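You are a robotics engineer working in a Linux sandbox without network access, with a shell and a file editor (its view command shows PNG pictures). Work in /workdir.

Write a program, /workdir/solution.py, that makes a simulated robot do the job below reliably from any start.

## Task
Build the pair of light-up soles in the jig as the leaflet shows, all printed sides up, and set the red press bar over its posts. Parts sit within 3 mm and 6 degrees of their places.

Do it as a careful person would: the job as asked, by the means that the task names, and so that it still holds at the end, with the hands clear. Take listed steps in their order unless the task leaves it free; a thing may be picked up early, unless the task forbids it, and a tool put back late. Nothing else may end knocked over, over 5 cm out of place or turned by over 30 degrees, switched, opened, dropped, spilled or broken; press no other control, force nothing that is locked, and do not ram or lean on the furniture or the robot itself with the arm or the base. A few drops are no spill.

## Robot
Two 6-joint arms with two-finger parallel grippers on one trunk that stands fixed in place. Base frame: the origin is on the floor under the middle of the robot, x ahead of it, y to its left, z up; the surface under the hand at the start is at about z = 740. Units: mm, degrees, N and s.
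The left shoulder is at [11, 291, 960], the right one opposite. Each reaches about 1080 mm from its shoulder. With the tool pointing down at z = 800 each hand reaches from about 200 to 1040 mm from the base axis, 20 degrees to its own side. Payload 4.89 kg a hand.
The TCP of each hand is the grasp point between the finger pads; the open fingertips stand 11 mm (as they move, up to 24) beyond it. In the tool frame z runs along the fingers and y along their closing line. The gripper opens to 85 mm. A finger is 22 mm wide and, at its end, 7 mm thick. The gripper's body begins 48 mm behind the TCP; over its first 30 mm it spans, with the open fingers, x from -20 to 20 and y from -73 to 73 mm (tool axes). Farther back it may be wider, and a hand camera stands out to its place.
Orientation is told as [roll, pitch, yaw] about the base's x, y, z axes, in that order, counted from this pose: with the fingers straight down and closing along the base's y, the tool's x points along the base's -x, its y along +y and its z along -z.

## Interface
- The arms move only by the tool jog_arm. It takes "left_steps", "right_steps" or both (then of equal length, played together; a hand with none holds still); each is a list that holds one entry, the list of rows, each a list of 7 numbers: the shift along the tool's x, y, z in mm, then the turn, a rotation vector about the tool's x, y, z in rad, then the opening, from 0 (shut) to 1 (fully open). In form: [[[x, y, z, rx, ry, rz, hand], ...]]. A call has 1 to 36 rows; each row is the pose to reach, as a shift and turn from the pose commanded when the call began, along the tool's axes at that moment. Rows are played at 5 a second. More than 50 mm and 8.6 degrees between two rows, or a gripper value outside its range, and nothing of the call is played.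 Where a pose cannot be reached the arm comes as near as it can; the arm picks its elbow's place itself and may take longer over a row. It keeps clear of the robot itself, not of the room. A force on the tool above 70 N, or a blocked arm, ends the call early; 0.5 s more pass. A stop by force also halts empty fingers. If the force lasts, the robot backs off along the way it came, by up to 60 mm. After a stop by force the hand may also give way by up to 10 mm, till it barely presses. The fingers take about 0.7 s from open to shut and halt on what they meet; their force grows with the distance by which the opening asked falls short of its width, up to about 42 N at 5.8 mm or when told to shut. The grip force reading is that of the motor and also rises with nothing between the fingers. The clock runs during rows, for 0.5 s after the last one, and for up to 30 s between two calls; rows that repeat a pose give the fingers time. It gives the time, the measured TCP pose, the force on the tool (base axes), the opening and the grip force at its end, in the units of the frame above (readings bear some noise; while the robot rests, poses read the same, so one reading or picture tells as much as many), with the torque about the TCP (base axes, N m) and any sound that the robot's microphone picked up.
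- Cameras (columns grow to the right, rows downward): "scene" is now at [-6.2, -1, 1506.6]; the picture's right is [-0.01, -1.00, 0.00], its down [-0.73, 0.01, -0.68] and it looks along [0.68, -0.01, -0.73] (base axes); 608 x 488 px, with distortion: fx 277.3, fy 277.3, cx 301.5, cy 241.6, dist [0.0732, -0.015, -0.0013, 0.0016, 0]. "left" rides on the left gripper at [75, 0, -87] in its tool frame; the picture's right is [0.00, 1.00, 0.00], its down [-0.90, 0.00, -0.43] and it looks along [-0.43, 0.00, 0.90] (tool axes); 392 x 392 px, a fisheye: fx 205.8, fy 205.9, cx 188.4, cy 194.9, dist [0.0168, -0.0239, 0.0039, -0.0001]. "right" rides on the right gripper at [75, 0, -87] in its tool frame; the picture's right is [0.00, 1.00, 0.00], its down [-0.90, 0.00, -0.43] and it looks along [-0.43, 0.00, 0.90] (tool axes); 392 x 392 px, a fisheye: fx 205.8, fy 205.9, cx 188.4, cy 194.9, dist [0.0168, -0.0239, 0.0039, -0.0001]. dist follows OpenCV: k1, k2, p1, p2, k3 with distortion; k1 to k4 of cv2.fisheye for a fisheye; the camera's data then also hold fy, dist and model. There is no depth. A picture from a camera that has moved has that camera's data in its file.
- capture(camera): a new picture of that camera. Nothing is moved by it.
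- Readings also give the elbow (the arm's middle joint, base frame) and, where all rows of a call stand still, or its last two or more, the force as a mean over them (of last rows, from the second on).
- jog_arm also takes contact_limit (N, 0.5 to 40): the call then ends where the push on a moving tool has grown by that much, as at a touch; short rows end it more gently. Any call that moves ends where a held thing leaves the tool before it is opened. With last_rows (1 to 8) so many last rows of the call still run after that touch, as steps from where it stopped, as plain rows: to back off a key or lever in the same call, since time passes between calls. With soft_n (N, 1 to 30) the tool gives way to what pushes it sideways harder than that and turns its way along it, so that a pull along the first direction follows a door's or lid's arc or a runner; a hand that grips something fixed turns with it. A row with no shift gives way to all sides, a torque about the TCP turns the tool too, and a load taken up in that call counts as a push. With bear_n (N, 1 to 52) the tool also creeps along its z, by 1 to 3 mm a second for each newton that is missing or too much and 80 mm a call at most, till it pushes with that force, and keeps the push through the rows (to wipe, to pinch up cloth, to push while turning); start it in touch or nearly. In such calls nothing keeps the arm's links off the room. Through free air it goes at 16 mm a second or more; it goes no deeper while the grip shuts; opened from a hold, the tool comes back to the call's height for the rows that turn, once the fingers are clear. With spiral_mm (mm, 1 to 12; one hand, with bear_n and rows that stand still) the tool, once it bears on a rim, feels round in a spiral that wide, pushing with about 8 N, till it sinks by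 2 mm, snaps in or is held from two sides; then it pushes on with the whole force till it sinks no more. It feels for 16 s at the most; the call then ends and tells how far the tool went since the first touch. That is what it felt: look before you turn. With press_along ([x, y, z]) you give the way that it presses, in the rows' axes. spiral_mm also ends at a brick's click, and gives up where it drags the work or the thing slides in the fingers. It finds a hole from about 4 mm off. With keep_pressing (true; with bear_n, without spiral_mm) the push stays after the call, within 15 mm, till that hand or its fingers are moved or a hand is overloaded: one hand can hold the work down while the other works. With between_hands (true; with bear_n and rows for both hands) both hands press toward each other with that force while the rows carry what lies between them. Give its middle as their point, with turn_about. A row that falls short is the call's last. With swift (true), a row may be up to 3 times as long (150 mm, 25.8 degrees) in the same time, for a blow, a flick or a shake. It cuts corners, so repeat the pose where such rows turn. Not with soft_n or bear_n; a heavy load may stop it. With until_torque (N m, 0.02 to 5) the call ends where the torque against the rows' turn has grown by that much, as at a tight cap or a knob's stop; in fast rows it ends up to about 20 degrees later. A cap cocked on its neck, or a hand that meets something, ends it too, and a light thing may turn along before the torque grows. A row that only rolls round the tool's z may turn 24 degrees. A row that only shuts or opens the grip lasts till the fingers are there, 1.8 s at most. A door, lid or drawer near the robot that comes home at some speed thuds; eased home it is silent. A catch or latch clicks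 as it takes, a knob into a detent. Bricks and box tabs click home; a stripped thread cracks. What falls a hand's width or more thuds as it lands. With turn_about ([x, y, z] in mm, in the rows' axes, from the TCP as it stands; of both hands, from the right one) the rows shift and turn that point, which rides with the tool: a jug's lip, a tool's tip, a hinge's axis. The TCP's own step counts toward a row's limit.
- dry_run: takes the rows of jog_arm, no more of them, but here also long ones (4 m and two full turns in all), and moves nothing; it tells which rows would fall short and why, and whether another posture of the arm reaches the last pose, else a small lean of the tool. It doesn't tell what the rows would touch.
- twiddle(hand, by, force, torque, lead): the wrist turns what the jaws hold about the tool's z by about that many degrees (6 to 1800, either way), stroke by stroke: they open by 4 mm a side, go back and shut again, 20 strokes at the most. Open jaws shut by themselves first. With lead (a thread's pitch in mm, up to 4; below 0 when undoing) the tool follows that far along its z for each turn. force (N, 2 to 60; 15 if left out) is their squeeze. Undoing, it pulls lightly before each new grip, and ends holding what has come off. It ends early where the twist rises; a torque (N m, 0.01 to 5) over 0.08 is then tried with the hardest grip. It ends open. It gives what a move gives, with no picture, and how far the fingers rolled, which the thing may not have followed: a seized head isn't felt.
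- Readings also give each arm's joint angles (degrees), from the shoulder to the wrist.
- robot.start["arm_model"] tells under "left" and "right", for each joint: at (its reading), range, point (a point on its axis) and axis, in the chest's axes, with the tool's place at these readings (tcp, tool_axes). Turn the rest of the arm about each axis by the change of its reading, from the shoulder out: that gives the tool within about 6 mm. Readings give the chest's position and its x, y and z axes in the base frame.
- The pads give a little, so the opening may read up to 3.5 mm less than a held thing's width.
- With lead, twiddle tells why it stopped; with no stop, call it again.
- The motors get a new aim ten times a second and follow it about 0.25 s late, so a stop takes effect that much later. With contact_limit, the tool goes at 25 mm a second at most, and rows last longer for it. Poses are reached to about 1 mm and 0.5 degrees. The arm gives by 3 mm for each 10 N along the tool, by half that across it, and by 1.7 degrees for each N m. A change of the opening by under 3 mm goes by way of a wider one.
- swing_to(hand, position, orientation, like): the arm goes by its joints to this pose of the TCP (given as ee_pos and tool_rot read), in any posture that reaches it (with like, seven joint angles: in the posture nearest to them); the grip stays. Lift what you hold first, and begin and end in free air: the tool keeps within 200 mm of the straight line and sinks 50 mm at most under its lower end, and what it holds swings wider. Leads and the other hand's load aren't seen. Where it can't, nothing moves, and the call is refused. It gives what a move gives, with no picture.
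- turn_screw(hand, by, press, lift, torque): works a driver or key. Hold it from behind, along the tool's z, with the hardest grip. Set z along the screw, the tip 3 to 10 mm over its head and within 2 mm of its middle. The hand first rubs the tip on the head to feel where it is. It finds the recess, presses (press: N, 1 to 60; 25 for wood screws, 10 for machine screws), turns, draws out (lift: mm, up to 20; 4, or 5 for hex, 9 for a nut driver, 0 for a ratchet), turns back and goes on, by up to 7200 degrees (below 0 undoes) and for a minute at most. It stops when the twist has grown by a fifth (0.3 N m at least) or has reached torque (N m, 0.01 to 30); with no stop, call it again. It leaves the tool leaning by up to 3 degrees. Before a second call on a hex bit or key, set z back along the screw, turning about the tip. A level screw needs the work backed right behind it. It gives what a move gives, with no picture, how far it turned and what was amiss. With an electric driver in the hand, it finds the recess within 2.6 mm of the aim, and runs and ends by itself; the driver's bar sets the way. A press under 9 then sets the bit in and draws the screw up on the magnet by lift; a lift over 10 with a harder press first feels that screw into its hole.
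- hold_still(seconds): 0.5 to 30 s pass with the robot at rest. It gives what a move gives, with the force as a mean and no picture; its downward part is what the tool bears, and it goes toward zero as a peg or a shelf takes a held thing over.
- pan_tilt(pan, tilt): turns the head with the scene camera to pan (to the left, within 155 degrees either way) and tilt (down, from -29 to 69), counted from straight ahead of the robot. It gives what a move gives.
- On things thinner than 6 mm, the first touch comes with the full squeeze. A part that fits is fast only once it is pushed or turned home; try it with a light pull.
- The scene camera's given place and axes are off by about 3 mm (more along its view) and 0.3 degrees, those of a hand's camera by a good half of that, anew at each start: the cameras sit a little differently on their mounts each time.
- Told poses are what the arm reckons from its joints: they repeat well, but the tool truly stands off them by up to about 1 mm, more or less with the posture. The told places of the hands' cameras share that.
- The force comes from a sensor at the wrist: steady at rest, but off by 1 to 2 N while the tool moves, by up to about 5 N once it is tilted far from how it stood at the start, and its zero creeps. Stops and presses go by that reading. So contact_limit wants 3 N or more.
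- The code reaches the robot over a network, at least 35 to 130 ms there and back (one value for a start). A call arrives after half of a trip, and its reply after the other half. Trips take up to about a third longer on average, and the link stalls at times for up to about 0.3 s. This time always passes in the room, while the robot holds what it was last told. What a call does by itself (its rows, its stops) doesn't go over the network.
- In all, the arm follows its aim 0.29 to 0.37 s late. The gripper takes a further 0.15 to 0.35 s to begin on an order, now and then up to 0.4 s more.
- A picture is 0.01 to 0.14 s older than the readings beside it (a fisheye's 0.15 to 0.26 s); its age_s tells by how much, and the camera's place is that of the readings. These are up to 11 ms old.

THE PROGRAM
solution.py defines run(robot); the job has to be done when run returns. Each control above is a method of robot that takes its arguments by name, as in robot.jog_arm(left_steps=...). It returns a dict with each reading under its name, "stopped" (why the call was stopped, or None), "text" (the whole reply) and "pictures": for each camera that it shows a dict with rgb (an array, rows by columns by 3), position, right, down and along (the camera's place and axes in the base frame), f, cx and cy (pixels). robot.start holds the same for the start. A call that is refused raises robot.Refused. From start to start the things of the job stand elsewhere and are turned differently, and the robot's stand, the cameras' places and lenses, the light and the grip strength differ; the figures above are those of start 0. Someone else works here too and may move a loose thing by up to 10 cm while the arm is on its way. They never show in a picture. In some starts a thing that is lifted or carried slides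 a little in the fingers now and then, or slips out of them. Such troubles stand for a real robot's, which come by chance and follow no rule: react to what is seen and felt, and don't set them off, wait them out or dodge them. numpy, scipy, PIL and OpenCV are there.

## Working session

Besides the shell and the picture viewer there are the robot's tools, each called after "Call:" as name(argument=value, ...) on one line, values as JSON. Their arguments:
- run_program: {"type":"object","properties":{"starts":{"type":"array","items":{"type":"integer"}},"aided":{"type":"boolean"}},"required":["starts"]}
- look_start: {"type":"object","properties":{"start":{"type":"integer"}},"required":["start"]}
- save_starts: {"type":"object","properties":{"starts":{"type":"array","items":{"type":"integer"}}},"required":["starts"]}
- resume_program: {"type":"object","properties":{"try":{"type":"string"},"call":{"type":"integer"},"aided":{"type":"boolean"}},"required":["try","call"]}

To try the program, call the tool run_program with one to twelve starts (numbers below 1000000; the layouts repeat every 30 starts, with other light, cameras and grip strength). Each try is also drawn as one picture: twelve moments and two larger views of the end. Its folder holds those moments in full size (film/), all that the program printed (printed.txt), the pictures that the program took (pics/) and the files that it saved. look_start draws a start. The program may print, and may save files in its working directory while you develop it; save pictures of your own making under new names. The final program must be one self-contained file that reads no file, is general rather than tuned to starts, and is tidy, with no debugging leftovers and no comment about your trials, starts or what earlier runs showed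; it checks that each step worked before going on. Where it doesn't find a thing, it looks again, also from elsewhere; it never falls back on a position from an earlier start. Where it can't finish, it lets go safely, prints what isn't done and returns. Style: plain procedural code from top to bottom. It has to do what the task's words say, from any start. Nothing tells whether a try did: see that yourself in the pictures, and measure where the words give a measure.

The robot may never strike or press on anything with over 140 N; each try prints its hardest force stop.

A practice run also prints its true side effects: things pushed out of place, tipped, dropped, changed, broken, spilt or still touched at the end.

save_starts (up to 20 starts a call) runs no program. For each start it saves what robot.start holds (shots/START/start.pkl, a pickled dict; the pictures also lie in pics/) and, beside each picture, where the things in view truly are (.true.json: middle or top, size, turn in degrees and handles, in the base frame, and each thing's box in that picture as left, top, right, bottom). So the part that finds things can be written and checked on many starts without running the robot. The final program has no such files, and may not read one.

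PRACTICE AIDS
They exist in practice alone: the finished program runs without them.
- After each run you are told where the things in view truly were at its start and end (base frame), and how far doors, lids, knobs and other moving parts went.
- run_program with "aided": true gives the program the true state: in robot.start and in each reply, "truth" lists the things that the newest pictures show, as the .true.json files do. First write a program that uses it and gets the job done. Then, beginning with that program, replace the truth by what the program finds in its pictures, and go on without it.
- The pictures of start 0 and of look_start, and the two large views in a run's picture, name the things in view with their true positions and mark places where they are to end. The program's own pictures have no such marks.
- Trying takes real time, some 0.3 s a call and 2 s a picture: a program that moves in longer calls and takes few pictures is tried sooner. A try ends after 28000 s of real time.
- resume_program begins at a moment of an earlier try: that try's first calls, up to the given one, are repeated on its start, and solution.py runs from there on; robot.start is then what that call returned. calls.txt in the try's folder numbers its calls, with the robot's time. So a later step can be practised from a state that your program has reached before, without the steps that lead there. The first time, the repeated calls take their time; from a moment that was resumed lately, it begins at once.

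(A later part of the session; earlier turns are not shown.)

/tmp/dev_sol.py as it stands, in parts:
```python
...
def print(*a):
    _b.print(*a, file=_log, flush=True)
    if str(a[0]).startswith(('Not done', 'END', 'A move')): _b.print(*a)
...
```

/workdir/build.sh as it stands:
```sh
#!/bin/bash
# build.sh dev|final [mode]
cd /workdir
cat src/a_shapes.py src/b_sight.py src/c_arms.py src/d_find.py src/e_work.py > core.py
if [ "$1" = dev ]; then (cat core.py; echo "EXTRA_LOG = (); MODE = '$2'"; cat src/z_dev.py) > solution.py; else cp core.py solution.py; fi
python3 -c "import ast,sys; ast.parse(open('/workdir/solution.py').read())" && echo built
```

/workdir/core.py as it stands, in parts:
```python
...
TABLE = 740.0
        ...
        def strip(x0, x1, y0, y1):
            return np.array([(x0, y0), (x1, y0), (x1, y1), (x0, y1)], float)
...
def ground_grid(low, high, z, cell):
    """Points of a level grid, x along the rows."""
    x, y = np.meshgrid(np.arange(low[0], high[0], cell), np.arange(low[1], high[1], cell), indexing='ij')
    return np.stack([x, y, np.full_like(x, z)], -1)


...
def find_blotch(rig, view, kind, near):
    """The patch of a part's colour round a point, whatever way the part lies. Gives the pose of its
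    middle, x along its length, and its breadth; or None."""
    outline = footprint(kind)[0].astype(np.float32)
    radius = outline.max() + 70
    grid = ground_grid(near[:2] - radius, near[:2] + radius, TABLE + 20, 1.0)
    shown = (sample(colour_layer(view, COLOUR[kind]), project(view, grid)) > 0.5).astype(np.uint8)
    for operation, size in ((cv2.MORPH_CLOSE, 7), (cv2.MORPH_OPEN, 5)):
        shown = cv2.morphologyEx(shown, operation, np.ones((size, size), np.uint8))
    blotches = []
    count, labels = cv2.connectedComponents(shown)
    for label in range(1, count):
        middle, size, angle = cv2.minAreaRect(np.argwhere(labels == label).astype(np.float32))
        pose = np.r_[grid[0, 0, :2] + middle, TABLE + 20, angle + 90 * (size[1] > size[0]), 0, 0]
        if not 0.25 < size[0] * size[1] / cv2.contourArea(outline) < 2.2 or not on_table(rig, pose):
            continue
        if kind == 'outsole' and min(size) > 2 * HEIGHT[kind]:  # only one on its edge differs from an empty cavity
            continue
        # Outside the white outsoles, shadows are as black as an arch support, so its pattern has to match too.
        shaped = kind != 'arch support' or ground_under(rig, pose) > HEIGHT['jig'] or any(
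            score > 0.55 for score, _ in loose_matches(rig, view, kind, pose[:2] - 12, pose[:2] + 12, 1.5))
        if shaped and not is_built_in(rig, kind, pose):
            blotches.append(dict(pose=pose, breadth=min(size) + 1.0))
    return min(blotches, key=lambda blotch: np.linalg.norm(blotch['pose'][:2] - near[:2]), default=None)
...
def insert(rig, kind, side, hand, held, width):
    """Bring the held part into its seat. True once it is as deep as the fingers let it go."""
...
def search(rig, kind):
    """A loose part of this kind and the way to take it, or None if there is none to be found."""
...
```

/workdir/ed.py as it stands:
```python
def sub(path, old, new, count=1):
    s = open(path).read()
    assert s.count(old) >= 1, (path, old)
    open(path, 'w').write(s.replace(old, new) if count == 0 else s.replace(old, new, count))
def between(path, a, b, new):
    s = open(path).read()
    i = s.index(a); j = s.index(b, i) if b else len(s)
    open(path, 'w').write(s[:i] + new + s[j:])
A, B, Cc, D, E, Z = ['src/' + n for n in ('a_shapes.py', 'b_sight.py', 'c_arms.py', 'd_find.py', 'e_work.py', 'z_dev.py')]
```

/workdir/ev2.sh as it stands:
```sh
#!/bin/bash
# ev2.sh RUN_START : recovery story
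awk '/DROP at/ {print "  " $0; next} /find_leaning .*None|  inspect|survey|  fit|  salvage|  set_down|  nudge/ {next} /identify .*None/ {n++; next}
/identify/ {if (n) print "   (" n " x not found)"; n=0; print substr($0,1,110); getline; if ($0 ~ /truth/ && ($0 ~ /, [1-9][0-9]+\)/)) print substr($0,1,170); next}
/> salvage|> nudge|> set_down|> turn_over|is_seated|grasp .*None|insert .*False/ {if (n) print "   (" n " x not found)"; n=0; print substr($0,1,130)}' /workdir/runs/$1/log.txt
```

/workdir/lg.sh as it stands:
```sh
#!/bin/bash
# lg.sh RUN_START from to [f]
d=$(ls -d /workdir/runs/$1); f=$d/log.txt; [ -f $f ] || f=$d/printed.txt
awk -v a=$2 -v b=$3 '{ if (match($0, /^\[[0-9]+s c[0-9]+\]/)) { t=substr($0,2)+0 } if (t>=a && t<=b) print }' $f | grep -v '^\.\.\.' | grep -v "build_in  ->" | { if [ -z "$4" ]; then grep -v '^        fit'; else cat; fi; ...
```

Call:
resume_program(try="028_start130", call=266, aided=true)

```text
start 130: the program ran to its end; ended at 532 s after 32 calls; force stops 0; side effects: none; picture: runs/034_start130/film.png
truly, at the start (base frame, mm): left outsole middle [628.0, -24.0, 749.0], turned -102.0 degrees; light module middle [803.0, 448.0, 746.0], turned 150.0 degrees; arch support middle [758.0, 61.0, 746.0], turned -136.0 degrees; toe cushion middle [808.0, -52.0, 746.0], turned -35.0 degrees; left midsole middle [563.0, 492.0, 759.0], turned -96.0 degrees; left insole middle [606.0, -247.0, 758.0], turned -96.0 degrees; right outsole middle [671.0, 345.0, 749.0], turned -98.0 degrees; light module middle [748.0, 259.0, 746.0], turned 82.0 degrees; arch support middle [818.0, -236.0, 746.0], turned 66.0 degrees; toe cushion middle [779.0, -185.0, 746.0], turned -16.0 degrees; right midsole middle [613.0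, -154.0, 759.0], turned -93.0 degrees; right insole middle [570.0, 584.0, 758.0], turned -93.0 degrees; press bar middle [464.0, -382.0, 752.0], turned -27.0 degrees; wooden rest middle [606.0, -200.0, 748.0], turned -94.0 degrees
truly, at the end (base frame, mm): left outsole middle [615.0, 202.0, 757.0], turned -90.0 degrees; light module middle [803.0, 448.0, 746.0], turned 150.0 degrees; arch support middle [758.0, 61.0, 746.0], turned -136.0 degrees; toe cushion middle [808.0, -52.0, 746.0], turned -35.0 degrees; left insole middle [615.0, 202.0, 766.0], turned -90.0 degrees; right outsole middle [615.0, 97.0, 757.0], turned -90.0 degrees; light module middle [748.0, 259.0, 746.0], turned 82.0 degrees; arch support middle [818.0, -236.0, 746.0], turned 66.0 degrees; toe cushion middle [779.0, -185.0, 746.0], turned -16.0 degrees; right insole middle [615.0, 97.0, 766.0], turned -90.0 degrees; press bar middle [464.0, -382.0, 752.0], turned -27.0 degrees; wooden rest middle [607.0, -200.0, 748.0], turned -94.0 degrees; leaflet middle [962.0, 177.0, 873.0], turned -90.0 degrees
END ok insole
END [531s c32] 6 done; views 5 cpu 4
```

```bash
cd /workdir; grep -h -A12 "> set_down" runs/028_*/log.txt runs/033_*/log.txt | grep "set_down" | cut -c1-140; W=200 ./lg.sh 033_start136 200 245; ./ev2.sh 034_start130
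```

```text
[295s c170] > set_down [ left midsole right (611.56 63.77 740 2.89 0 0) (0 0 -38.82 0 0 0) 6.70 52.00] {}
[315s c178]   set_down  -> (870 600 740 -60 0 0) 
[426s c231] > set_down [ left outsole right (626.39 287.06 740 -1.21 0 0) (35 0 -38.73 0 0 0) 18.90 52.00] {}
[444s c238]   set_down  -> (450 220 740 60 0 0) 
[114s c56] > set_down [ left outsole left (700.49 5.74 740 -2.57 0 0) (0 0 -38.76 0 0 0) 17.60 52.00] {}
[119s c58]   set_down  -> None 
[672s c359] > set_down [ right insole left (748.8 -27.27 740 4.22 0 0) (-0 0 -38.74 0 0 0) 4.30 -52.00] {}
[690s c366]   set_down  -> (530 40 740 0.05 0 0) 
[223s c26] > set_down [ left outsole left (586.73 52.93 740 -9.69 0 0) (0 0 -38.75 0 0 0) 17.70 52.00] {}
[242s c33]   set_down  -> (850 520 740 0.01 0 0) 
[200s c17]   find_leaning [outsole] -> None 
[200s c17]   identify [outsole] -> None 
        truth [('left outs', [587.0, 56.0, 774.0], 80.0, 90), ('right out', [665.0, 147.0, 757.0], 0.0, 0)]
[200s c17]   find_blotch [outsole] -> {pose=(586.73 52.93 760 170.31 0 0) breadth=23.17} 
[200s c17]   inspect  -> {pose=(586.73 52.93 760 170.31 0 0) breadth=23.17} 
[200s c17] > salvage [ outsole (586.73 52.93 760 170.31 0 0) 23.17 0.00] {}
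[207s c19]   survey [] ->  
        truth [('left outs', [587.0, 56.0, 774.0], 80.0, 90)]
      move left touch ok (586.8 53 783.3 -9.5 0.1 0.1) want (586.73 52.93 783.06 -9.69 0 0) F [0.3, -0.3, 0.2] gap 36.5  
      move left  ok (586.7 53.1 787.7 -9.5 0 0.1) want  F [0.8, 0.3, -0.7] gap 17.7  
[223s c26] > set_down [ left outsole left (586.73 52.93 740 -9.69 0 0) (0 0 -38.75 0 0 0) 17.70 52.00] {}
      move left touch STOP (849.7 520.1 780.7 -0 -0.1 52) want (850 520 750 0.01 0 52) F [-0.8, 1.4, 0.7] gap 17.7  
      move left  ok (849.9 520.3 783.3 -0 -0.1 52) want  F [-1.1, 1.1, -0.5] gap 24.9  
[242s c33]   set_down  -> (850 520 740 0.01 0 0) 
[242s c33]   salvage  -> (850 520 740 0.01 0 0) 
[242s c33] > inspect [ outsole (850 520 740 0.01 0 0)] {}
[478s c3]   identify [insole] -> [right (600.42 233.26 767.27 0.04 -2 -21.12)] 
        truth [('left inso', [615.0, 202.0, 766.0], 0.0, 0), ('right ins', [601.0, 233.0, 770.0], 0.0, 22)]
[478s c3] > salvage [ insole (600.34 234.07 758.13 0.04 0 0) 62.26 -21.12] {}
[478s c3] > nudge [ insole (600.34 234.07 758.13 0.04 0 0)] {}
[496s c10]   identify [insole] -> [right (607.9 228.28 768.83 0.68 0.03 -1.91)] 
[531s c32]   is_seated [left insole right] -> True 
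```

```bash
cd /workdir && W=170 ./lg.sh 033_start136 242 280 | grep -v find_ | head -30; ls runs/033_start136/film; echo; W=170 ./lg.sh 028_start135 100 135 | grep -v find_
```

```text
[242s c33]   set_down  -> (850 520 740 0.01 0 0) 
[242s c33]   salvage  -> (850 520 740 0.01 0 0) 
[242s c33] > inspect [ outsole (850 520 740 0.01 0 0)] {}
[246s c36]   identify [outsole] -> None 
        truth [('left outs', [918.0, 479.0, 841.0], -21.0, 73), ('right out', [665.0, 147.0, 757.0], 0.0, 0)]
[249s c38]   identify [outsole] -> None 
        truth [('left outs', [873.0, 527.0, 841.0], -23.0, 74), ('right out', [665.0, 147.0, 757.0], 0.0, 0)]
[249s c38]   inspect  -> None 
[254s c40]   survey [] ->  
        truth [('left outs', [419.0, 516.0, 1015.0], -27.0, 74)]
[254s c40] > inspect [ outsole (746.76 156.76 740 -168 0 0)] {}
[260s c42]   identify [outsole] -> None 
        truth [('left outs', [800.0, 102.0, 840.0], -41.0, 74), ('right out', [665.0, 147.0, 757.0], 0.0, 0)]
[263s c44]   identify [outsole] -> None 
        truth [('left outs', [834.0, -37.0, 841.0], -43.0, 74), ('right out', [665.0, 147.0, 757.0], 0.0, 0)]
[266s c46]   identify [outsole] -> None 
        truth [('left outs', [778.0, -128.0, 841.0], -47.0, 74), ('right out', [665.0, 147.0, 757.0], 0.0, 0)]
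[269s c48]   identify [outsole] -> None 
        truth [('left outs', [783.0, -117.0, 841.0], -47.0, 74), ('right out', [665.0, 147.0, 757.0], 0.0, 0)]
[269s c48]   inspect  -> None 
[269s c48] > inspect [ outsole (602.76 147.76 740 -180 0 0)] {}
[273s c50]   identify [outsole] -> None 
        truth [('left outs', [653.0, 90.0, 841.0], -44.0, 74), ('right out', [665.0, 147.0, 757.0], 0.0, 0)]
[279s c52]   identify [outsole] -> [left (646.05 53.27 749.63 12.14 -3.06 12.3)] 
        truth [('left outs', [646.0, 50.0, 758.0], 13.0, 13), ('right out', [665.0, 147.0, 757.0], 0.0, 0)]
00_0s.png
01_17s.png
02_42s.png
03_59s.png
04_77s.png
05_103s.png
06_126s.png
07_161s.png
08_189s.png
09_220s.png
10_269s.png
11_310s.png

[114s c56] > set_down [ left outsole left (700.49 5.74 740 -2.57 0 0) (0 0 -38.76 0 0 0) 17.60 52.00] {}
      left the tool [929.5, 540.3, 824.1] [429.9, -559.5, 1019.8] 0.0 85.1
      move left  STOP (929.5 540.3 824.1 0.2 0 0) want (930 540 823.76 0.07 0 0) F [-0.4, 0.3, 0.7] gap 0.0  
[119s c58]   set_down  -> None 
[119s c58]   salvage  -> None 
[119s c58] > inspect [ outsole (656.76 282.76 740 6 0 0)] {}
[127s c62]   identify [outsole] -> [right (660.53 283.83 740.42 6.42 -0.15 0.01)] 
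        truth [('left outs', [899.0, 441.0, 749.0], -5.0, 0), ('right out', [661.0, 284.0, 749.0], 6.0, 0)]
[127s c62]   inspect  -> {hand=left grip=(-28 0 27.7 0 0 0) width=58.50 opening=67.50 direct=True cost=4.89 kind=outsole side=right pose=(660.53 283.83 740.42 6.42 -0.15 
      move left touch ok (633 280.8 768.1 6.3 0 0) want (632.66 280.67 767.84 6.43 0 0) F [-0.4, 0.8, 0.8] gap 67.1  
      move left  ok (632.9 280.8 768.3 6.3 0 0) want  F [-0.5, 0.1, 2.3] gap 58.9  
```

```bash
cd /workdir && cat > /tmp/e6.py <<'EOF'
import sys; sys.path.insert(0, '/workdir')
from ed import *
sub(D, '''    radius = outline.max() + 70
    grid = ground_grid(near[:2] - radius, near[:2] + radius, TABLE + 20, 1.0)
''', '''    radius, z = outline.max() + 70, TABLE + (36 if kind == 'outsole' else 20)
    grid = ground_grid(near[:2] - radius, near[:2] + radius, z, 1.0)
''')
sub(D, "pose = np.r_[grid[0, 0, :2] + middle, TABLE + 20, angle", "pose = np.r_[grid[0, 0, :2] + middle, z, angle")
EOF
python3 /tmp/e6.py; ./build.sh dev drop_post; cp -r src src_bak035
```

```text
built
```

Call:
run_program(starts=[138,139,140,141,142,143], aided=true)

```text
start 138: the program ran to its end; ended at 880 s after 419 calls; force stops 0; side effects: none; picture: runs/035_start138/film.png
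truly, at the start (base frame, mm): left outsole middle [552.0, -110.0, 749.0], turned -89.0 degrees; light module middle [764.0, 205.0, 746.0], turned -104.0 degrees; arch support middle [748.0, -69.0, 746.0], turned -177.0 degrees; toe cushion middle [745.0, -158.0, 746.0], turned 21.0 degrees; left midsole middle [608.0, 274.0, 759.0], turned -88.0 degrees; left insole middle [566.0, -297.0, 758.0], turned -92.0 degrees; right outsole middle [757.0, 68.0, 749.0], turned -173.0 degrees; light module middle [750.0, 266.0, 746.0], turned -81.0 degrees; arch support middle [619.0, -450.0, 746.0], turned -129.0 degrees; toe cushion middle [869.0, -217.0, 746.0], turned 136.0 degrees; right midsole middle [567.0, -204.0, 759.0], turned -89.0 degrees; right insole middle [602.0, 367.0, 758.0], turned -85.0 degrees; press bar middle [710.0, -381.0, 752.0], turned -3.0 degrees; wooden rest middle [602.0, 320.0, 748.0], turned -86.0 degrees; wooden rest middle [563.0, -251.0, 748.0], turned -91.0 degrees; leaflet middle [925.0, 46.0, 873.0], turned -89.0 degrees
truly, at the end (base frame, mm): left outsole middle [615.0, 152.0, 757.0], turned -90.0 degrees; light module middle [764.0, 205.0, 746.0], turned -104.0 degrees; arch support middle [748.0, -69.0, 746.0], turned -177.0 degrees; toe cushion middle [745.0, -158.0, 746.0], turned 21.0 degrees; left midsole middle [615.0, 152.0, 760.0], turned -91.0 degrees; left insole middle [615.0, 153.0, 766.0], turned -90.0 degrees; right outsole middle [615.0, 47.0, 757.0], turned -89.0 degrees; light module middle [750.0, 266.0, 746.0], turned -81.0 degrees; arch support middle [619.0, -450.0, 746.0], turned -129.0 degrees; toe cushion middle [869.0, -217.0, 746.0], turned 136.0 degrees; right insole middle [616.0, 47.0, 766.0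], turned -89.0 degrees; press bar middle [710.0, -381.0, 752.0], turned -3.0 degrees; wooden rest middle [602.0, 320.0, 748.0], turned -86.0 degrees; wooden rest middle [563.0, -251.0, 748.0], turned -91.0 degrees
Not done: left light module, right light module, left arch support, right arch support, left toe cushion, right toe cushion, press bar
END [880s c419] 6 done; views 115 cpu 151

start 139: the program ran to its end; ended at 636 s after 334 calls; force stops 0; side effects: none; picture: runs/035_start139/film.png
truly, at the start (base frame, mm): left outsole middle [595.0, -35.0, 749.0], turned 73.0 degrees; light module middle [739.0, 180.0, 746.0], turned 132.0 degrees; arch support middle [718.0, -306.0, 746.0], turned -101.0 degrees; toe cushion middle [819.0, 219.0, 746.0], turned 100.0 degrees; left midsole middle [635.0, 509.0, 759.0], turned -120.0 degrees; left insole middle [579.0, -252.0, 758.0], turned -96.0 degrees; right outsole middle [681.0, 366.0, 749.0], turned -78.0 degrees; light module middle [739.0, 268.0, 746.0], turned 40.0 degrees; arch support middle [792.0, -6.0, 746.0], turned -86.0 degrees; toe cushion middle [707.0, -145.0, 746.0], turned 144.0 degrees; right midsole middle [586.0, -159.0, 759.0], turned -93.0 degrees; right insole middle [680.0, 591.0, 758.0], turned -117.0 degrees; press bar middle [644.0, -396.0, 752.0], turned 3.0 degrees; wooden rest middle [580.0, -205.0, 748.0], turned -94.0 degrees
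truly, at the end (base frame, mm): left outsole middle [616.0, 203.0, 757.0], turned -90.0 degrees; light module middle [739.0, 180.0, 746.0], turned 132.0 degrees; arch support middle [718.0, -306.0, 746.0], turned -101.0 degrees; toe cushion middle [819.0, 219.0, 746.0], turned 100.0 degrees; left midsole middle [615.0, 203.0, 760.0], turned -91.0 degrees; left insole middle [616.0, 202.0, 766.0], turned -91.0 degrees; right outsole middle [616.0, 97.0, 757.0], turned -90.0 degrees; light module middle [751.0, 264.0, 746.0], turned 46.0 degrees; arch support middle [792.0, -6.0, 746.0], turned -86.0 degrees; toe cushion middle [707.0, -145.0, 746.0], turned 144.0 degrees; right insole middle [615.0, 97.0, 766.0], turned -90.0 degrees; press bar middle [644.0, -396.0, 752.0], turned 3.0 degrees; wooden rest middle [655.0, 551.0, 748.0], turned -119.0 degrees
Not done: left light module, right light module, left arch support, right arch support, left toe cushion, right toe cushion, press bar
END [636s c334] 6 done; views 77 cpu 74

start 140: the program ran to its end; ended at 2030 s after 668 calls; force stops 1, the hardest at 70 N; side effects: none; picture: runs/035_start140/film.png
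truly, at the start (base frame, mm): left outsole middle [707.0, -53.0, 749.0], turned -96.0 degrees; light module middle [843.0, 163.0, 746.0], turned -16.0 degrees; arch support middle [973.0, -153.0, 746.0], turned -140.0 degrees; toe cushion middle [847.0, 28.0, 746.0], turned -65.0 degrees; left midsole middle [644.0, 503.0, 759.0], turned -62.0 degrees; left insole middle [678.0, -284.0, 758.0], turned -79.0 degrees; right outsole middle [643.0, 332.0, 749.0], turned -73.0 degrees; light module middle [823.0, 613.0, 746.0], turned -33.0 degrees; arch support middle [836.0, -189.0, 746.0], turned 139.0 degrees; toe cushion middle [806.0, -246.0, 746.0], turned -61.0 degrees; right midsole middle [658.0, -194.0, 759.0], turned -76.0 degrees; right insole middle [598.0, 584.0, 758.0], turned -59.0 degrees; press bar middle [916.0, -327.0, 752.0], turned 93.0 degrees; wooden rest middle [665.0, -240.0, 748.0], turned -77.0 degrees; wooden rest middle [618.0, 542.0, 748.0], turned -61.0 degrees; leaflet middle [1033.0, 183.0, 873.0], turned -83.0 degrees
truly, at the end (base frame, mm): left outsole middle [726.0, -407.0, 749.0], turned -100.0 degrees; light module middle [843.0, 163.0, 746.0], turned -16.0 degrees; arch support middle [973.0, -153.0, 746.0], turned -140.0 degrees; toe cushion middle [847.0, 28.0, 746.0], turned -65.0 degrees; left midsole middle [644.0, 503.0, 759.0], turned -62.0 degrees; left insole middle [678.0, -284.0, 758.0], turned -79.0 degrees; right outsole middle [715.0, 97.0, 757.0], turned -90.0 degrees; light module middle [823.0, 613.0, 746.0], turned -33.0 degrees; arch support middle [836.0, -189.0, 746.0], turned 139.0 degrees; toe cushion middle [806.0, -246.0, 746.0], turned -61.0 degrees; right midsole middle [658.0, -194.0, 759.0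], turned -76.0 degrees; right insole middle [598.0, 584.0, 758.0], turned -59.0 degrees; press bar middle [916.0, -327.0, 752.0], turned 93.0 degrees; wooden rest middle [618.0, 542.0, 748.0], turned -61.0 degrees
Not done (dev) outsole [2026s c667]
Not done: left outsole, left light module, right light module, left arch support, right arch support, left toe cushion, right toe cushion, left midsole, right midsole, left insole, right insole, press bar
END [2030s c668] 1 done; views 121 cpu 49

start 141: the program ran to its end; ended at 518 s after 288 calls; force stops 0; side effects: none; picture: runs/035_start141/film.png
truly, at the start (base frame, mm): left outsole middle [584.0, -56.0, 749.0], turned -82.0 degrees; light module middle [720.0, 308.0, 746.0], turned -35.0 degrees; arch support middle [819.0, 3.0, 746.0], turned -49.0 degrees; toe cushion middle [903.0, -129.0, 746.0], turned -136.0 degrees; left midsole middle [739.0, 448.0, 759.0], turned -98.0 degrees; left insole middle [669.0, -265.0, 758.0], turned -88.0 degrees; right outsole middle [856.0, 290.0, 749.0], turned -165.0 degrees; light module middle [738.0, 635.0, 746.0], turned 3.0 degrees; arch support middle [803.0, -235.0, 746.0], turned -140.0 degrees; toe cushion middle [811.0, -153.0, 746.0], turned 63.0 degrees; right midsole middle [663.0, -172.0, 759.0], turned -85.0 degrees; right insole middle [750.0, 540.0, 758.0], turned -95.0 degrees; press bar middle [702.0, -401.0, 752.0], turned 151.0 degrees; wooden rest middle [663.0, -219.0, 748.0], turned -86.0 degrees
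truly, at the end (base frame, mm): left outsole middle [715.0, 202.0, 757.0], turned -90.0 degrees; light module middle [720.0, 308.0, 746.0], turned -35.0 degrees; arch support middle [819.0, 3.0, 746.0], turned -49.0 degrees; toe cushion middle [903.0, -129.0, 746.0], turned -136.0 degrees; left insole middle [715.0, 202.0, 766.0], turned -90.0 degrees; right outsole middle [715.0, 97.0, 757.0], turned -90.0 degrees; light module middle [738.0, 635.0, 746.0], turned 3.0 degrees; arch support middle [803.0, -235.0, 746.0], turned -140.0 degrees; toe cushion middle [811.0, -153.0, 746.0], turned 63.0 degrees; right insole middle [714.0, 98.0, 766.0], turned -89.0 degrees; press bar middle [702.0, -401.0, 752.0], turned 151.0 degrees; wooden rest middle [742.0, 494.0, 748.0], turned -97.0 degrees
Not done: left light module, right light module, left arch support, right arch support, left toe cushion, right toe cushion, press bar
END [518s c288] 6 done; views 65 cpu 57

start 142: the program ran to its end; ended at 492 s after 274 calls; force stops 0; side effects: none; picture: runs/035_start142/film.png
truly, at the start (base frame, mm): left outsole middle [421.0, -28.0, 749.0], turned -64.0 degrees; light module middle [729.0, 194.0, 746.0], turned -157.0 degrees; arch support middle [752.0, -147.0, 746.0], turned 37.0 degrees; toe cushion middle [745.0, 84.0, 746.0], turned 165.0 degrees; left midsole middle [698.0, 383.0, 759.0], turned -66.0 degrees; left insole middle [570.0, -354.0, 758.0], turned -88.0 degrees; right outsole middle [572.0, 244.0, 749.0], turned -97.0 degrees; light module middle [774.0, 264.0, 746.0], turned 112.0 degrees; arch support middle [680.0, -155.0, 746.0], turned -46.0 degrees; toe cushion middle [790.0, -332.0, 746.0], turned 76.0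 degrees; right midsole middle [564.0, -262.0, 759.0], turned -85.0 degrees; right insole middle [658.0, 467.0, 758.0], turned -63.0 degrees; press bar middle [478.0, -484.0, 752.0], turned 28.0 degrees; wooden rest middle [564.0, -308.0, 748.0], turned -87.0 degrees; wooden rest middle [675.0, 424.0, 748.0], turned -64.0 degrees
truly, at the end (base frame, mm): left outsole middle [615.0, 102.0, 757.0], turned -90.0 degrees; light module middle [729.0, 194.0, 746.0], turned -157.0 degrees; arch support middle [752.0, -147.0, 746.0], turned 37.0 degrees; toe cushion middle [745.0, 84.0, 746.0], turned 165.0 degrees; left midsole middle [615.0, 102.0, 760.0], turned -90.0 degrees; left insole middle [615.0, 103.0, 766.0], turned -90.0 degrees; right outsole middle [615.0, -3.0, 757.0], turned -90.0 degrees; light module middle [774.0, 264.0, 746.0], turned 112.0 degrees; arch support middle [680.0, -155.0, 746.0], turned -46.0 degrees; toe cushion middle [790.0, -332.0, 746.0], turned 76.0 degrees; right midsole middle [616.0, -3.0, 760.0], turned -90.0 degrees; right insole middle [615.0, -3.0, 766.0], turned -90.0 degrees; press bar middle [478.0, -484.0, 752.0], turned 28.0 degrees; wooden rest middle [675.0, 424.0, 748.0], turned -64.0 degrees; wooden rest middle [564.0, -308.0, 748.0], turned -87.0 degrees
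Not done: left light module, right light module, left arch support, right arch support, left toe cushion, right toe cushion, press bar
END [492s c274] 6 done; views 61 cpu 51

start 143: the program ran to its end; ended at 1224 s after 575 calls; force stops 0; side effects: none; picture: runs/035_start143/film.png
truly, at the start (base frame, mm): left outsole middle [560.0, 19.0, 749.0], turned 93.0 degrees; light module middle [744.0, 152.0, 746.0], turned 4.0 degrees; arch support middle [784.0, 79.0, 746.0], turned -77.0 degrees; toe cushion middle [745.0, 12.0, 746.0], turned 84.0 degrees; left midsole middle [491.0, 501.0, 759.0], turned -89.0 degrees; left insole middle [551.0, -195.0, 758.0], turned -91.0 degrees; right outsole middle [549.0, 364.0, 749.0], turned -85.0 degrees; light module middle [723.0, 379.0, 746.0], turned -157.0 degrees; arch support middle [719.0, -185.0, 746.0], turned -67.0 degrees; toe cushion middle [726.0, -87.0, 746.0], turned 57.0 degrees; right midsole middle [550.0, -103.0, 759.0], turned -88.0 degrees; right insole middle [488.0, 594.0, 758.0], turned -86.0 degrees; press bar middle [753.0, -319.0, 752.0], turned -168.0 degrees; wooden rest middle [547.0, -149.0, 748.0], turned -89.0 degrees; leaflet middle [959.0, 235.0, 873.0], turned -92.0 degrees; wooden rest middle [486.0, 547.0, 748.0], turned -88.0 degrees
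truly, at the end (base frame, mm): left outsole middle [616.0, 253.0, 757.0], turned -90.0 degrees; light module middle [744.0, 152.0, 746.0], turned 4.0 degrees; arch support middle [784.0, 79.0, 746.0], turned -77.0 degrees; toe cushion middle [745.0, 12.0, 746.0], turned 84.0 degrees; left midsole middle [491.0, 501.0, 759.0], turned -89.0 degrees; left insole middle [551.0, -195.0, 758.0], turned -91.0 degrees; right outsole middle [615.0, 147.0, 759.0], turned -90.0 degrees; light module middle [723.0, 379.0, 746.0], turned -157.0 degrees; arch support middle [719.0, -185.0, 746.0], turned -67.0 degrees; toe cushion middle [726.0, -87.0, 746.0], turned 57.0 degrees; right midsole middle [550.0, -103.0, 759.0], turned -88.0 degrees; right insole middle [488.0, 594.0, 758.0], turned -86.0 degrees; press bar middle [753.0, -319.0, 752.0], turned -168.0 degrees; wooden rest middle [486.0, 547.0, 748.0], turned -88.0 degrees; green last middle [620.0, -870.0, 773.0], turned -102.0 degrees
Not done (dev) outsole [1220s c574]
Not done: right outsole, left light module, right light module, left arch support, right arch support, left toe cushion, right toe cushion, left midsole, right midsole, left insole, right insole, press bar
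END [1224s c575] 1 done; views 177 cpu 139
```

```bash
cd /workdir; echo == 140; ./ev2.sh 035_start140 | cut -c1-150 | head -36; echo == 143; ./ev2.sh 035_start143 | cut -c1-150 | head -50
```

```text
== 140
[69s c33]   identify [outsole] -> [right (642.91 332.75 740.05 17.33 -0.16 0)] 
        DROP at row 4 of 7
[82s c40]   insert  -> False 
[89s c45]   is_seated [left outsole right] -> False 
   (2 x not found)
[114s c54]   identify [outsole] -> [left (706.59 -53.33 740.27 -6.17 -0.06 -0.01)] 
        truth [('left outs', [707.0, -53.0, 749.0], -6.0, 0), ('right out', [681.0, 174.0, 762.0], 182.0, 180)]
        DROP at row 4 of 7
[127s c61]   insert  -> False 
[134s c66]   is_seated [right outsole left] -> False 
   (1 x not found)
[151s c72]   identify [outsole] -> [left (680.18 20.05 768.82 -0.85 -4.13 60.71)] 
        truth [('left outs', [680.0, 11.0, 773.0], 6.0, 61), ('right out', [681.0, 174.0, 762.0], 182.0, 180)]
[151s c72] > salvage [ outsole (679.72 11.77 743.31 -0.85 0 0) 52.28 60.71] {}
[177s c81] > set_down [ left outsole left (679.72 11.77 740 -0.85 0 0) (35 0 -38.75 0 0 0) 18.00 -52.00] {}
[200s c91]   identify [outsole] -> [left (488.4 69.78 740.06 4.79 -0.15 -0.04)] 
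        truth [('left outs', [489.0, 69.0, 749.0], 5.0, 0), ('right out', [681.0, 174.0, 762.0], 182.0, 180)]
[298s c116]   insert  -> False 
[298s c116] > set_down [ left outsole left (488.4 69.78 740.06 4.79 -0.15 -0.04) (27.81 -0.03 -27.86 -0.21 -0.28 0.02) 58.50] {}
[316s c126]   is_seated [left outsole left] -> False 
[319s c128]   identify [outsole] -> [left (490.03 300.47 740.2 -0.78 -0.08 -0.02)] 
        truth [('left outs', [490.0, 299.0, 749.0], -1.0, 0), ('right out', [686.0, 189.0, 762.0], 190.0, 175)]
[409s c152]   insert  -> False 
[409s c152] > set_down [ left outsole left (490.03 300.47 740.2 -0.78 -0.08 -0.02) (27.85 -0.16 -27.54 -0.26 -0.07 0.04) 58.50] {}
[425s c162]   is_seated [left outsole left] -> False 
[428s c164]   identify [outsole] -> [left (749.95 360.87 739.94 -1.19 -0.12 0.01)] 
        truth [('left outs', [750.0, 360.0, 749.0], -1.0, 0), ('right out', [675.0, 180.0, 763.0], 207.0, 177)]
[523s c188]   insert  -> False 
[523s c188] > set_down [ left outsole left (749.95 360.87 739.94 -1.19 -0.12 0.01) (28.33 0.16 -27.8 0.12 -0.21 0) 58.50] {}
[542s c198]   is_seated [left outsole left] -> False 
[545s c200]   identify [outsole] -> [left (949.5 500.21 739.94 -2.22 -0.06 0.03)] 
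        truth [('left outs', [949.0, 500.0, 749.0], -2.0, 0), ('right out', [665.0, 172.0, 762.0], 214.0, 180)]
[642s c224]   insert  -> False 
[642s c224] > set_down [ left outsole left (949.5 500.21 739.94 -2.22 -0.06 0.03) (27.8 0.19 -27.79 0.02 -0.32 0.05) 58.50] {}
[661s c234]   is_seated [left outsole left] -> False 
[665s c236]   identify [outsole] -> [left (889.89 700.17 739.61 -2.44 -0.08 0)] 
== 143
[59s c31]   identify [outsole] -> [left (560.5 19.65 740.44 -177.27 -0.07 0.04)] 
        DROP at row 10 of 13
[72s c38]   insert  -> False 
[78s c43]   is_seated [right outsole left] -> False 
   (1 x not found)
[95s c49]   identify [outsole] -> [right (549.92 363.36 740.81 4.61 -0.03 0.08)] 
        truth [('left outs', [568.0, 116.0, 782.0], 220.0, 51), ('right out', [549.0, 364.0, 749.0], 5.0, 0)]
[97s c51]   identify [outsole] -> [right (549.76 363.37 740.37 4.64 -0.2 -0)] 
        truth [('left outs', [568.0, 116.0, 782.0], 220.0, 51), ('right out', [549.0, 364.0, 749.0], 5.0, 0)]
        DROP at row 4 of 7
[109s c58]   insert  -> False 
[115s c63]   is_seated [left outsole right] -> False 
[117s c65]   identify [outsole] -> [right (548.08 258.73 753.51 -6.31 0.06 0.82)] 
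        truth [('left outs', [568.0, 116.0, 782.0], 220.0, 51), ('right out', [547.0, 259.0, 762.0], -6.0, 0)]
[120s c67]   identify [outsole] -> [right (547.9 258.96 753.5 -6.41 -0.36 -0.22)] 
        truth [('left outs', [568.0, 116.0, 782.0], 220.0, 51), ('right out', [547.0, 259.0, 762.0], -6.0, 0)]
[211s c91]   insert  -> False 
[211s c91] > set_down [ left outsole right (547.9 258.96 753.5 -6.41 -0.36 -0.22) (28.13 0.09 -28.01 0.01 -0.38 -0) 58.50] {}
[228s c101]   is_seated [left outsole right] -> False 
[232s c103]   identify [outsole] -> [right (749.43 541.13 740.68 0.84 -0.15 -0.01)] 
[276s c119]   insert  -> False 
[284s c125]   is_seated [left outsole right] -> False 
[286s c127]   identify [outsole] -> [right (614.77 146.77 768.09 -0.2 10.09 -15.38)] 
        truth [('left outs', [539.0, 121.0, 766.0], 186.0, 10), ('right out', [615.0, 150.0, 777.0], 2.0, 18)]
[288s c129]   identify [outsole] -> [right (614.79 147.47 768.31 -0.35 10.09 -14.51)] 
        truth [('left outs', [539.0, 121.0, 766.0], 186.0, 10), ('right out', [615.0, 150.0, 777.0], 2.0, 18)]
[332s c145]   insert  -> False 
[340s c151]   is_seated [left outsole right] -> False 
[342s c153]   identify [outsole] -> [right (615.04 145.96 767.38 -1.24 9.62 -15.42)] 
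        truth [('left outs', [536.0, 121.0, 767.0], 185.0, 10), ('right out', [616.0, 149.0, 776.0], 1.0, 18)]
[344s c155]   identify [outsole] -> [right (615.11 146.46 767.65 -1.42 9.65 -14.69)] 
        truth [('left outs', [536.0, 121.0, 767.0], 185.0, 10), ('right out', [616.0, 149.0, 776.0], 1.0, 18)]
[388s c171]   insert  -> False 
[396s c177]   is_seated [left outsole right] -> False 
[398s c179]   identify [outsole] -> [right (613.29 146.86 767.61 -0.31 10.35 -13.43)] 
        truth [('left outs', [532.0, 121.0, 766.0], 185.0, 9), ('right out', [614.0, 149.0, 776.0], 2.0, 17)]
[400s c181]   identify [outsole] -> [right (612.91 146.94 767.69 -0.48 10.61 -12.9)] 
        truth [('left outs', [532.0, 121.0, 766.0], 185.0, 9), ('right out', [614.0, 149.0, 776.0], 2.0, 17)]
[444s c197]   insert  -> False 
[452s c203]   is_seated [left outsole right] -> False 
[454s c205]   identify [outsole] -> [right (614.48 145.85 768.3 -0.31 11 -12.99)] 
        truth [('left outs', [531.0, 120.0, 766.0], 184.0, 7), ('right out', [615.0, 148.0, 777.0], 2.0, 17)]
[456s c207]   identify [outsole] -> [right (614.49 145.86 768.27 -0.49 11.15 -12.31)] 
        truth [('left outs', [531.0, 120.0, 766.0], 184.0, 7), ('right out', [615.0, 148.0, 777.0], 2.0, 17)]
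[472s c217]   grasp [] -> None 
[481s c221]   identify [outsole] -> [right (613.83 143.94 771.28 4.83 14.8 -8.06)] 
        truth [('left outs', [531.0, 119.0, 763.0], 184.0, 0), ('right out', [616.0, 145.0, 780.0], 7.0, 17)]
[490s c224]   identify [outsole] -> [right (614.5 142.75 771.29 4.88 14.92 -7.45)] 
        truth [('left outs', [531.0, 119.0, 763.0], 184.0, 0), ('right out', [616.0, 145.0, 780.0], 7.0, 17)]
[537s c240]   insert  -> False 
```

```bash
cd /workdir && ./ev2.sh 035_start143 | cut -c1-150 | sed -n '51,90p' | grep -v "^        truth" ; grep -n "truth" runs/035_start143/log.txt | tail -1 | cut -c1-200; grep -n -B3 -A3 "70 N\|above" runs/035_start140/log.txt | cut -c1-260 | head -30
```

```text
[548s c246]   is_seated [left outsole right] -> False 
[550s c248]   identify [outsole] -> [right (615.32 147.1 767.01 0.55 10.23 -12.5)] 
[559s c252]   identify [outsole] -> [right (614.44 148.29 767.05 0.33 10.32 -11.87)] 
[656s c276]   insert  -> False 
[656s c276] > set_down [ right outsole right (614.44 148.29 767.05 0.33 10.32 -11.87) (-28.18 0.05 -27.71 -179.96 -0.01 0.2) 58.50
[674s c286]   is_seated [right outsole right] -> False 
[677s c288]   identify [outsole] -> [right (907.19 -118.35 740.58 0.32 -0.09 0.06)] 
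[770s c312]   insert  -> False 
[770s c312] > set_down [ right outsole right (907.19 -118.35 740.58 0.32 -0.09 0.06) (27.78 0.14 -28.3 0.15 -0.12 -0.05) 58.50] {}
[785s c322]   is_seated [right outsole right] -> False 
[794s c326]   identify [outsole] -> [left (536.52 121.49 757.98 -178.94 11.62 -0.24)] 
[802s c329]   identify [outsole] -> [left (535.92 122.45 757.59 -179.07 11.7 0.16)] 
[839s c348]   is_seated [right outsole left] -> True 
   (2 x not found)
[862s c358]   identify [outsole] -> [right (444.03 112.1 740.45 65.77 -0.15 0.02)] 
[893s c375]   is_seated [left outsole right] -> False 
[894s c377]   identify [outsole] -> [right (616.86 146.98 750.62 0.1 -1.69 0.23)] 
[903s c381]   identify [outsole] -> [right (616.97 147 750.69 0.11 -1.74 -0.17)] 
[906s c383]   identify [outsole] -> [right (617.15 146.64 750.89 0.17 -1.78 -0.24)] 
[908s c385]   identify [outsole] -> [right (616.87 146.83 750.5 0.11 -1.72 -0.03)] 
   (6 x not found)
[935s c402]   identify [outsole] -> [right (617.32 146.75 750.6 0.43 -1.64 -0.23)] 
[938s c404]   identify [outsole] -> [right (616.6 146.83 750.49 0.09 -1.76 0.12)] 
[941s c406]   identify [outsole] -> [right (616.76 146.78 750.43 0.11 -1.33 -0.17)] 
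[944s c408]   identify [outsole] -> [right (616.82 146.75 750.6 0.09 -1.77 -0.49)] 
   (6 x not found)
[970s c424]   identify [outsole] -> [right (616.77 146.67 750.5 0.2 -1.64 -0.52)] 
[973s c426]   identify [outsole] -> [right (616.67 147 750.57 0.08 -1.79 0.19)] 
   (2 x not found)
[987s c432]   identify [outsole] -> [right (616.94 146.91 750.34 0.05 -1.46 0.73)] 
[990s c434]   identify [outsole] -> [right (616.88 146.67 750.32 0.12 -1.79 -0.21)] 
   (2 x not found)
[1004s c440]   identify [outsole] -> [right (616.82 147.15 750.17 0 -1.51 0.76)] 
[1007s c442]   identify [outsole] -> [right (616.92 146.72 750.8 0.09 -1.77 -0.08)] 
   (8 x not found)
[1038s c462]   identify [outsole] -> [right (616.9 146.8 750.26 0.15 -1.35 -0.35)] 
2529:        truth [('left outs', [616.0, 253.0, 757.0], 0.0, 0), ('right out', [615.0, 147.0, 759.0], 0.0, 1)]
267-[361s c142]   measure_held [left outsole left] -> (27.98 -0.44 -20.97 -1.91 0.83 -1.68) 
268-      move left bear ok (684.8 202.5 791.5 2.6 -0.5 0.1) want  F [-3.8, -1.4, 6.0] T [-0.32, -0.06, -0.06] gap 58.8  
269-      move left bear ok (685.7 203.8 791.6 2.9 -0.8 0.4) want (684.8 202.5 791.5 2.6 -0.5 0.1) F [-1.8, 0.5, 4.4] T [-0.11, -0.22, 0.07] gap 58.8  
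270:      move left spiral STOP (684.5 203.9 791.3 2.9 -0.5 -0.3) want  F [-0.1, 1.3, 2.1] T [0.03, -0.13, 0.02] gap 58.8 stopped in row 3 (left hand): the force on the tool passed its limit at 70 N (the readings ['the left tool went since the first touch: [-1
271:      NOTE ['stops so far: 1, the hardest at 70 N']
272-        fit [30] (27.61 -0.12 -20.92 -1.57 0.98 -1.6) q=0.78
273-[383s c148]   measure_held [left outsole left] -> (27.61 -0.12 -20.92 -1.57 0.98 -1.6) 
274:      NOTE ['stops so far: 1, the hardest at 70 N']
275:      move left bear ok (685.7 201.9 791.2 1.3 -0.8 0) want  F [-3.6, 3.5, 4.7] T [-0.09, -0.13, -0.04] gap 58.8  ['stops so far: 1, the hardest at 70 N']
276:      move left bear ok (687.1 201.6 791.2 1.6 -0.7 -0.4) want (685.7 201.9 791.2 1.3 -0.8 0) F [-0.2, -0.1, 2.8] T [-0.14, -0.15, 0.06] gap 58.8  ['stops so far: 1, the hardest at 70 N']
277:      move left spiral ok (685.8 204.6 790.8 0.3 -0.8 -0.9) want  F [-8.2, -4.2, 10.6] T [-0.54, 0.04, -0.25] gap 58.8  ['the left tool went since the first touch: [-1.2, 3.1, -0.4]', 'stops so far: 1, the hardest at 70 N']
278-[409s c152]   insert  -> False 
279-[409s c152] > set_down [ left outsole left (490.03 300.47 740.2 -0.78 -0.08 -0.02) (27.85 -0.16 -27.54 -0.26 -0.07 0.04) 58.50] {}
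280:      NOTE ['stops so far: 1, the hardest at 70 N']
281:      NOTE ['stops so far: 1, the hardest at 70 N']
282:      move left touch STOP (722.4 360.2 763.1 0.1 0.1 0) want (722.18 360.1 750 0.14 0.07 0) F [-1.2, -0.2, 0.4] T [0.01, -0.17, -0.02] gap 58.8  ['stops so far: 1, the hardest at 70 N']
283:      move left  ok (722.1 360.2 762.9 0.1 0.1 0) want  F [-1.0, 0.0, 1.0] T [-0.01, -0.16, -0.01] gap 75.2  ['stops so far: 1, the hardest at 70 N']
284:      NOTE ['stops so far: 1, the hardest at 70 N']
285-[421s c158]   set_down  -> (750 360 740 -0.12 0 0) 
286:      NOTE ['stops so far: 1, the hardest at 70 N']
287:      NOTE ['stops so far: 1, the hardest at 70 N']
288-        fit [31] (710.28 202.92 748.82 0.59 -13.7 0.16) q=0.16
289-[425s c162]   is_seated [left outsole left] -> False 
290-        truth [('left outs', [750.0, 360.0, 749.0], -1.0, 0), ('right out', [675.0, 180.0, 763.0], 207.0, 177)]
291-[425s c162] > inspect [ outsole (750 360 740 -0.12 0 0)] {}
292:      NOTE ['stops so far: 1, the hardest at 70 N']
293-        fit [32] (749.95 360.87 739.94 -1.19 -0.12 0.01) q=0.86
294-        fit [32] (749.98 359.84 739.93 -1.46 -0.07 -0.13) q=0.44
295-[428s c164]   identify [outsole] -> [left (749.95 360.87 739.94 -1.19 -0.12 0.01)] 
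296-        truth [('left outs', [750.0, 360.0, 749.0], -1.0, 0), ('right out', [675.0, 180.0, 763.0], 207.0, 177)]
```

```bash
cd /workdir && python3 - <<'EOF'
import glob, re, os, numpy as np
SEAT = {'outsole': 8, 'light module': 12, 'arch support': 12, 'toe cushion': 12, 'midsole': 17, 'insole': 24, 'press bar': 28.5}
ENTRY = {'outsole': 5.0, 'light module': 5.0, 'arch support': 5.0, 'toe cushion': 5.0, 'midsole': 10.0, 'insole': 3.0, 'press bar': 20.5}
R = []
for d in sorted(glob.glob('runs/0*')):
    f = d + '/log.txt'
    if not os.path.exists(f) or int(d[5:8]) < 14: continue
    L = open(f).read().split('\n')
    for i, l in enumerate(L):
        m = re.search(r'measure_held \[(\w+) ([a-z ]+) (\w+)\] -> \(([-\d.]+) ([-\d.]+) ([-\d.]+)', l)
        if not m: continue
        b = next((x for x in L[i + 1:i + 8] if 'bear' in x), None)
        if not b: continue
        z = float(re.search(r'\(([-\d.]+) ([-\d.]+) ([-\d.]+)', b).group(3))
        res = next((x for x in L[i:] if '  insert ' in x), '')
        R.append((z + float(m.group(6)) - 740.3 - SEAT[m.group(2)] - ENTRY[m.group(2)], d[5:], m.group(2), res[-7:].strip()))
print(len(R))
for r in sorted(R, reverse=True):
    if r[0] > 1.5 and not r[1].startswith('035'): print(f'{r[0]:.1f}', *r[1:])
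print([round(r[0], 1) for r in R if r[1].startswith('035') and r[0] > 1.5])
EOF
```

```text
913
13.9 016_start2 light module False
11.7 015_start13 toe cushion > True
11.6 026_start213 outsole > True
11.2 016_start2 light module False
10.6 016_start2 light module False
10.1 016_start2 light module False
9.8 016_start2 light module False
9.6 015_start13 toe cushion > True
9.3 016_start2 light module False
8.6 016_start2 light module False
8.1 016_start3 arch support False
8.0 016_start2 light module False
7.9 020_start122 arch support False
7.7 016_start3 arch support False
7.7 020_start122 arch support False
7.6 020_start122 arch support False
7.6 026_start213 outsole > True
7.6 020_start122 arch support False
7.5 020_start122 arch support False
7.4 020_start122 arch support False
7.4 020_start122 arch support False
7.3 020_start122 arch support False
7.3 020_start122 arch support False
7.3 020_start122 arch support False
7.3 020_start122 arch support False
7.2 020_start122 arch support False
7.2 020_start122 arch support False
7.2 020_start122 arch support False
7.0 020_start122 arch support False
6.9 016_start3 arch support False
6.8 016_start3 arch support False
6.7 016_start3 arch support False
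6.6 016_start3 arch support False
6.6 016_start3 arch support False
6.6 015_start13 toe cushion > True
6.4 016_start3 arch support False
6.3 016_start3 arch support False
6.0 016_start3 arch support False
5.9 016_start3 arch support False
5.9 016_start2 light module False
5.5 016_start3 arch support False
5.5 016_start3 arch support False
5.3 016_start3 arch support False
5.3 016_start3 arch support False
5.3 016_start3 arch support False
5.2 016_start3 arch support False
5.2 016_start3 arch support False
5.1 016_start3 arch support False
5.0 016_start3 arch support False
5.0 016_start3 arch support False
4.9 016_start3 arch support False
4.9 016_start3 arch support False
4.8 016_start3 arch support False
4.6 016_start3 arch support False
4.5 016_start3 arch support False
4.4 016_start3 arch support False
4.4 016_start3 arch support False
4.2 016_start3 arch support False
4.2 016_start3 arch support False
4.0 016_start3 arch support False
3.9 016_start3 arch support False
3.7 015_start2 toe cushion False
3.6 015_start2 toe cushion False
3.5 015_start2 toe cushion False
3.4 015_start2 toe cushion False
3.4 016_start3 arch support False
3.4 015_start2 toe cushion False
3.4 015_start2 toe cushion False
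3.3 016_start9 toe cushion False
3.2 017_start0 arch support False
2.4 017_start0 arch support > True
2.0 017_start0 arch support > True
1.8 018_start16 arch support > True
1.8 019_start106 arch support > True
1.7 014_start18 toe cushion > True
[11.3, 5.2, 10.7, 16.9, 17.9, 11.5, 17.2, 17.0, 11.9, 16.5, 15.7, 10.6, 16.4, 16.4, 12.6, 16.4, 16.8, 13.6, 12.8, 15.8, 13.3, 14.0, 16.1, 13.2, 13.9, 16.1, 12.0, 13.5, 14.4, 11.2, 14.6, 14.5, 10.9, 14.4, 14.4, 11.0, 14.7, 14.6, 11.1, 15.0, 14.8, 11.2, 14.6, 14.6, 14.3, 15.5, 15.4, 13.8, 12.6, 14.0, 10.5, 13.3, 11.8, 13.0, 11.3, 14.1, 10.2, 13.4, 12.7, 12.2, 13.3, 13.5, 13.1]
```

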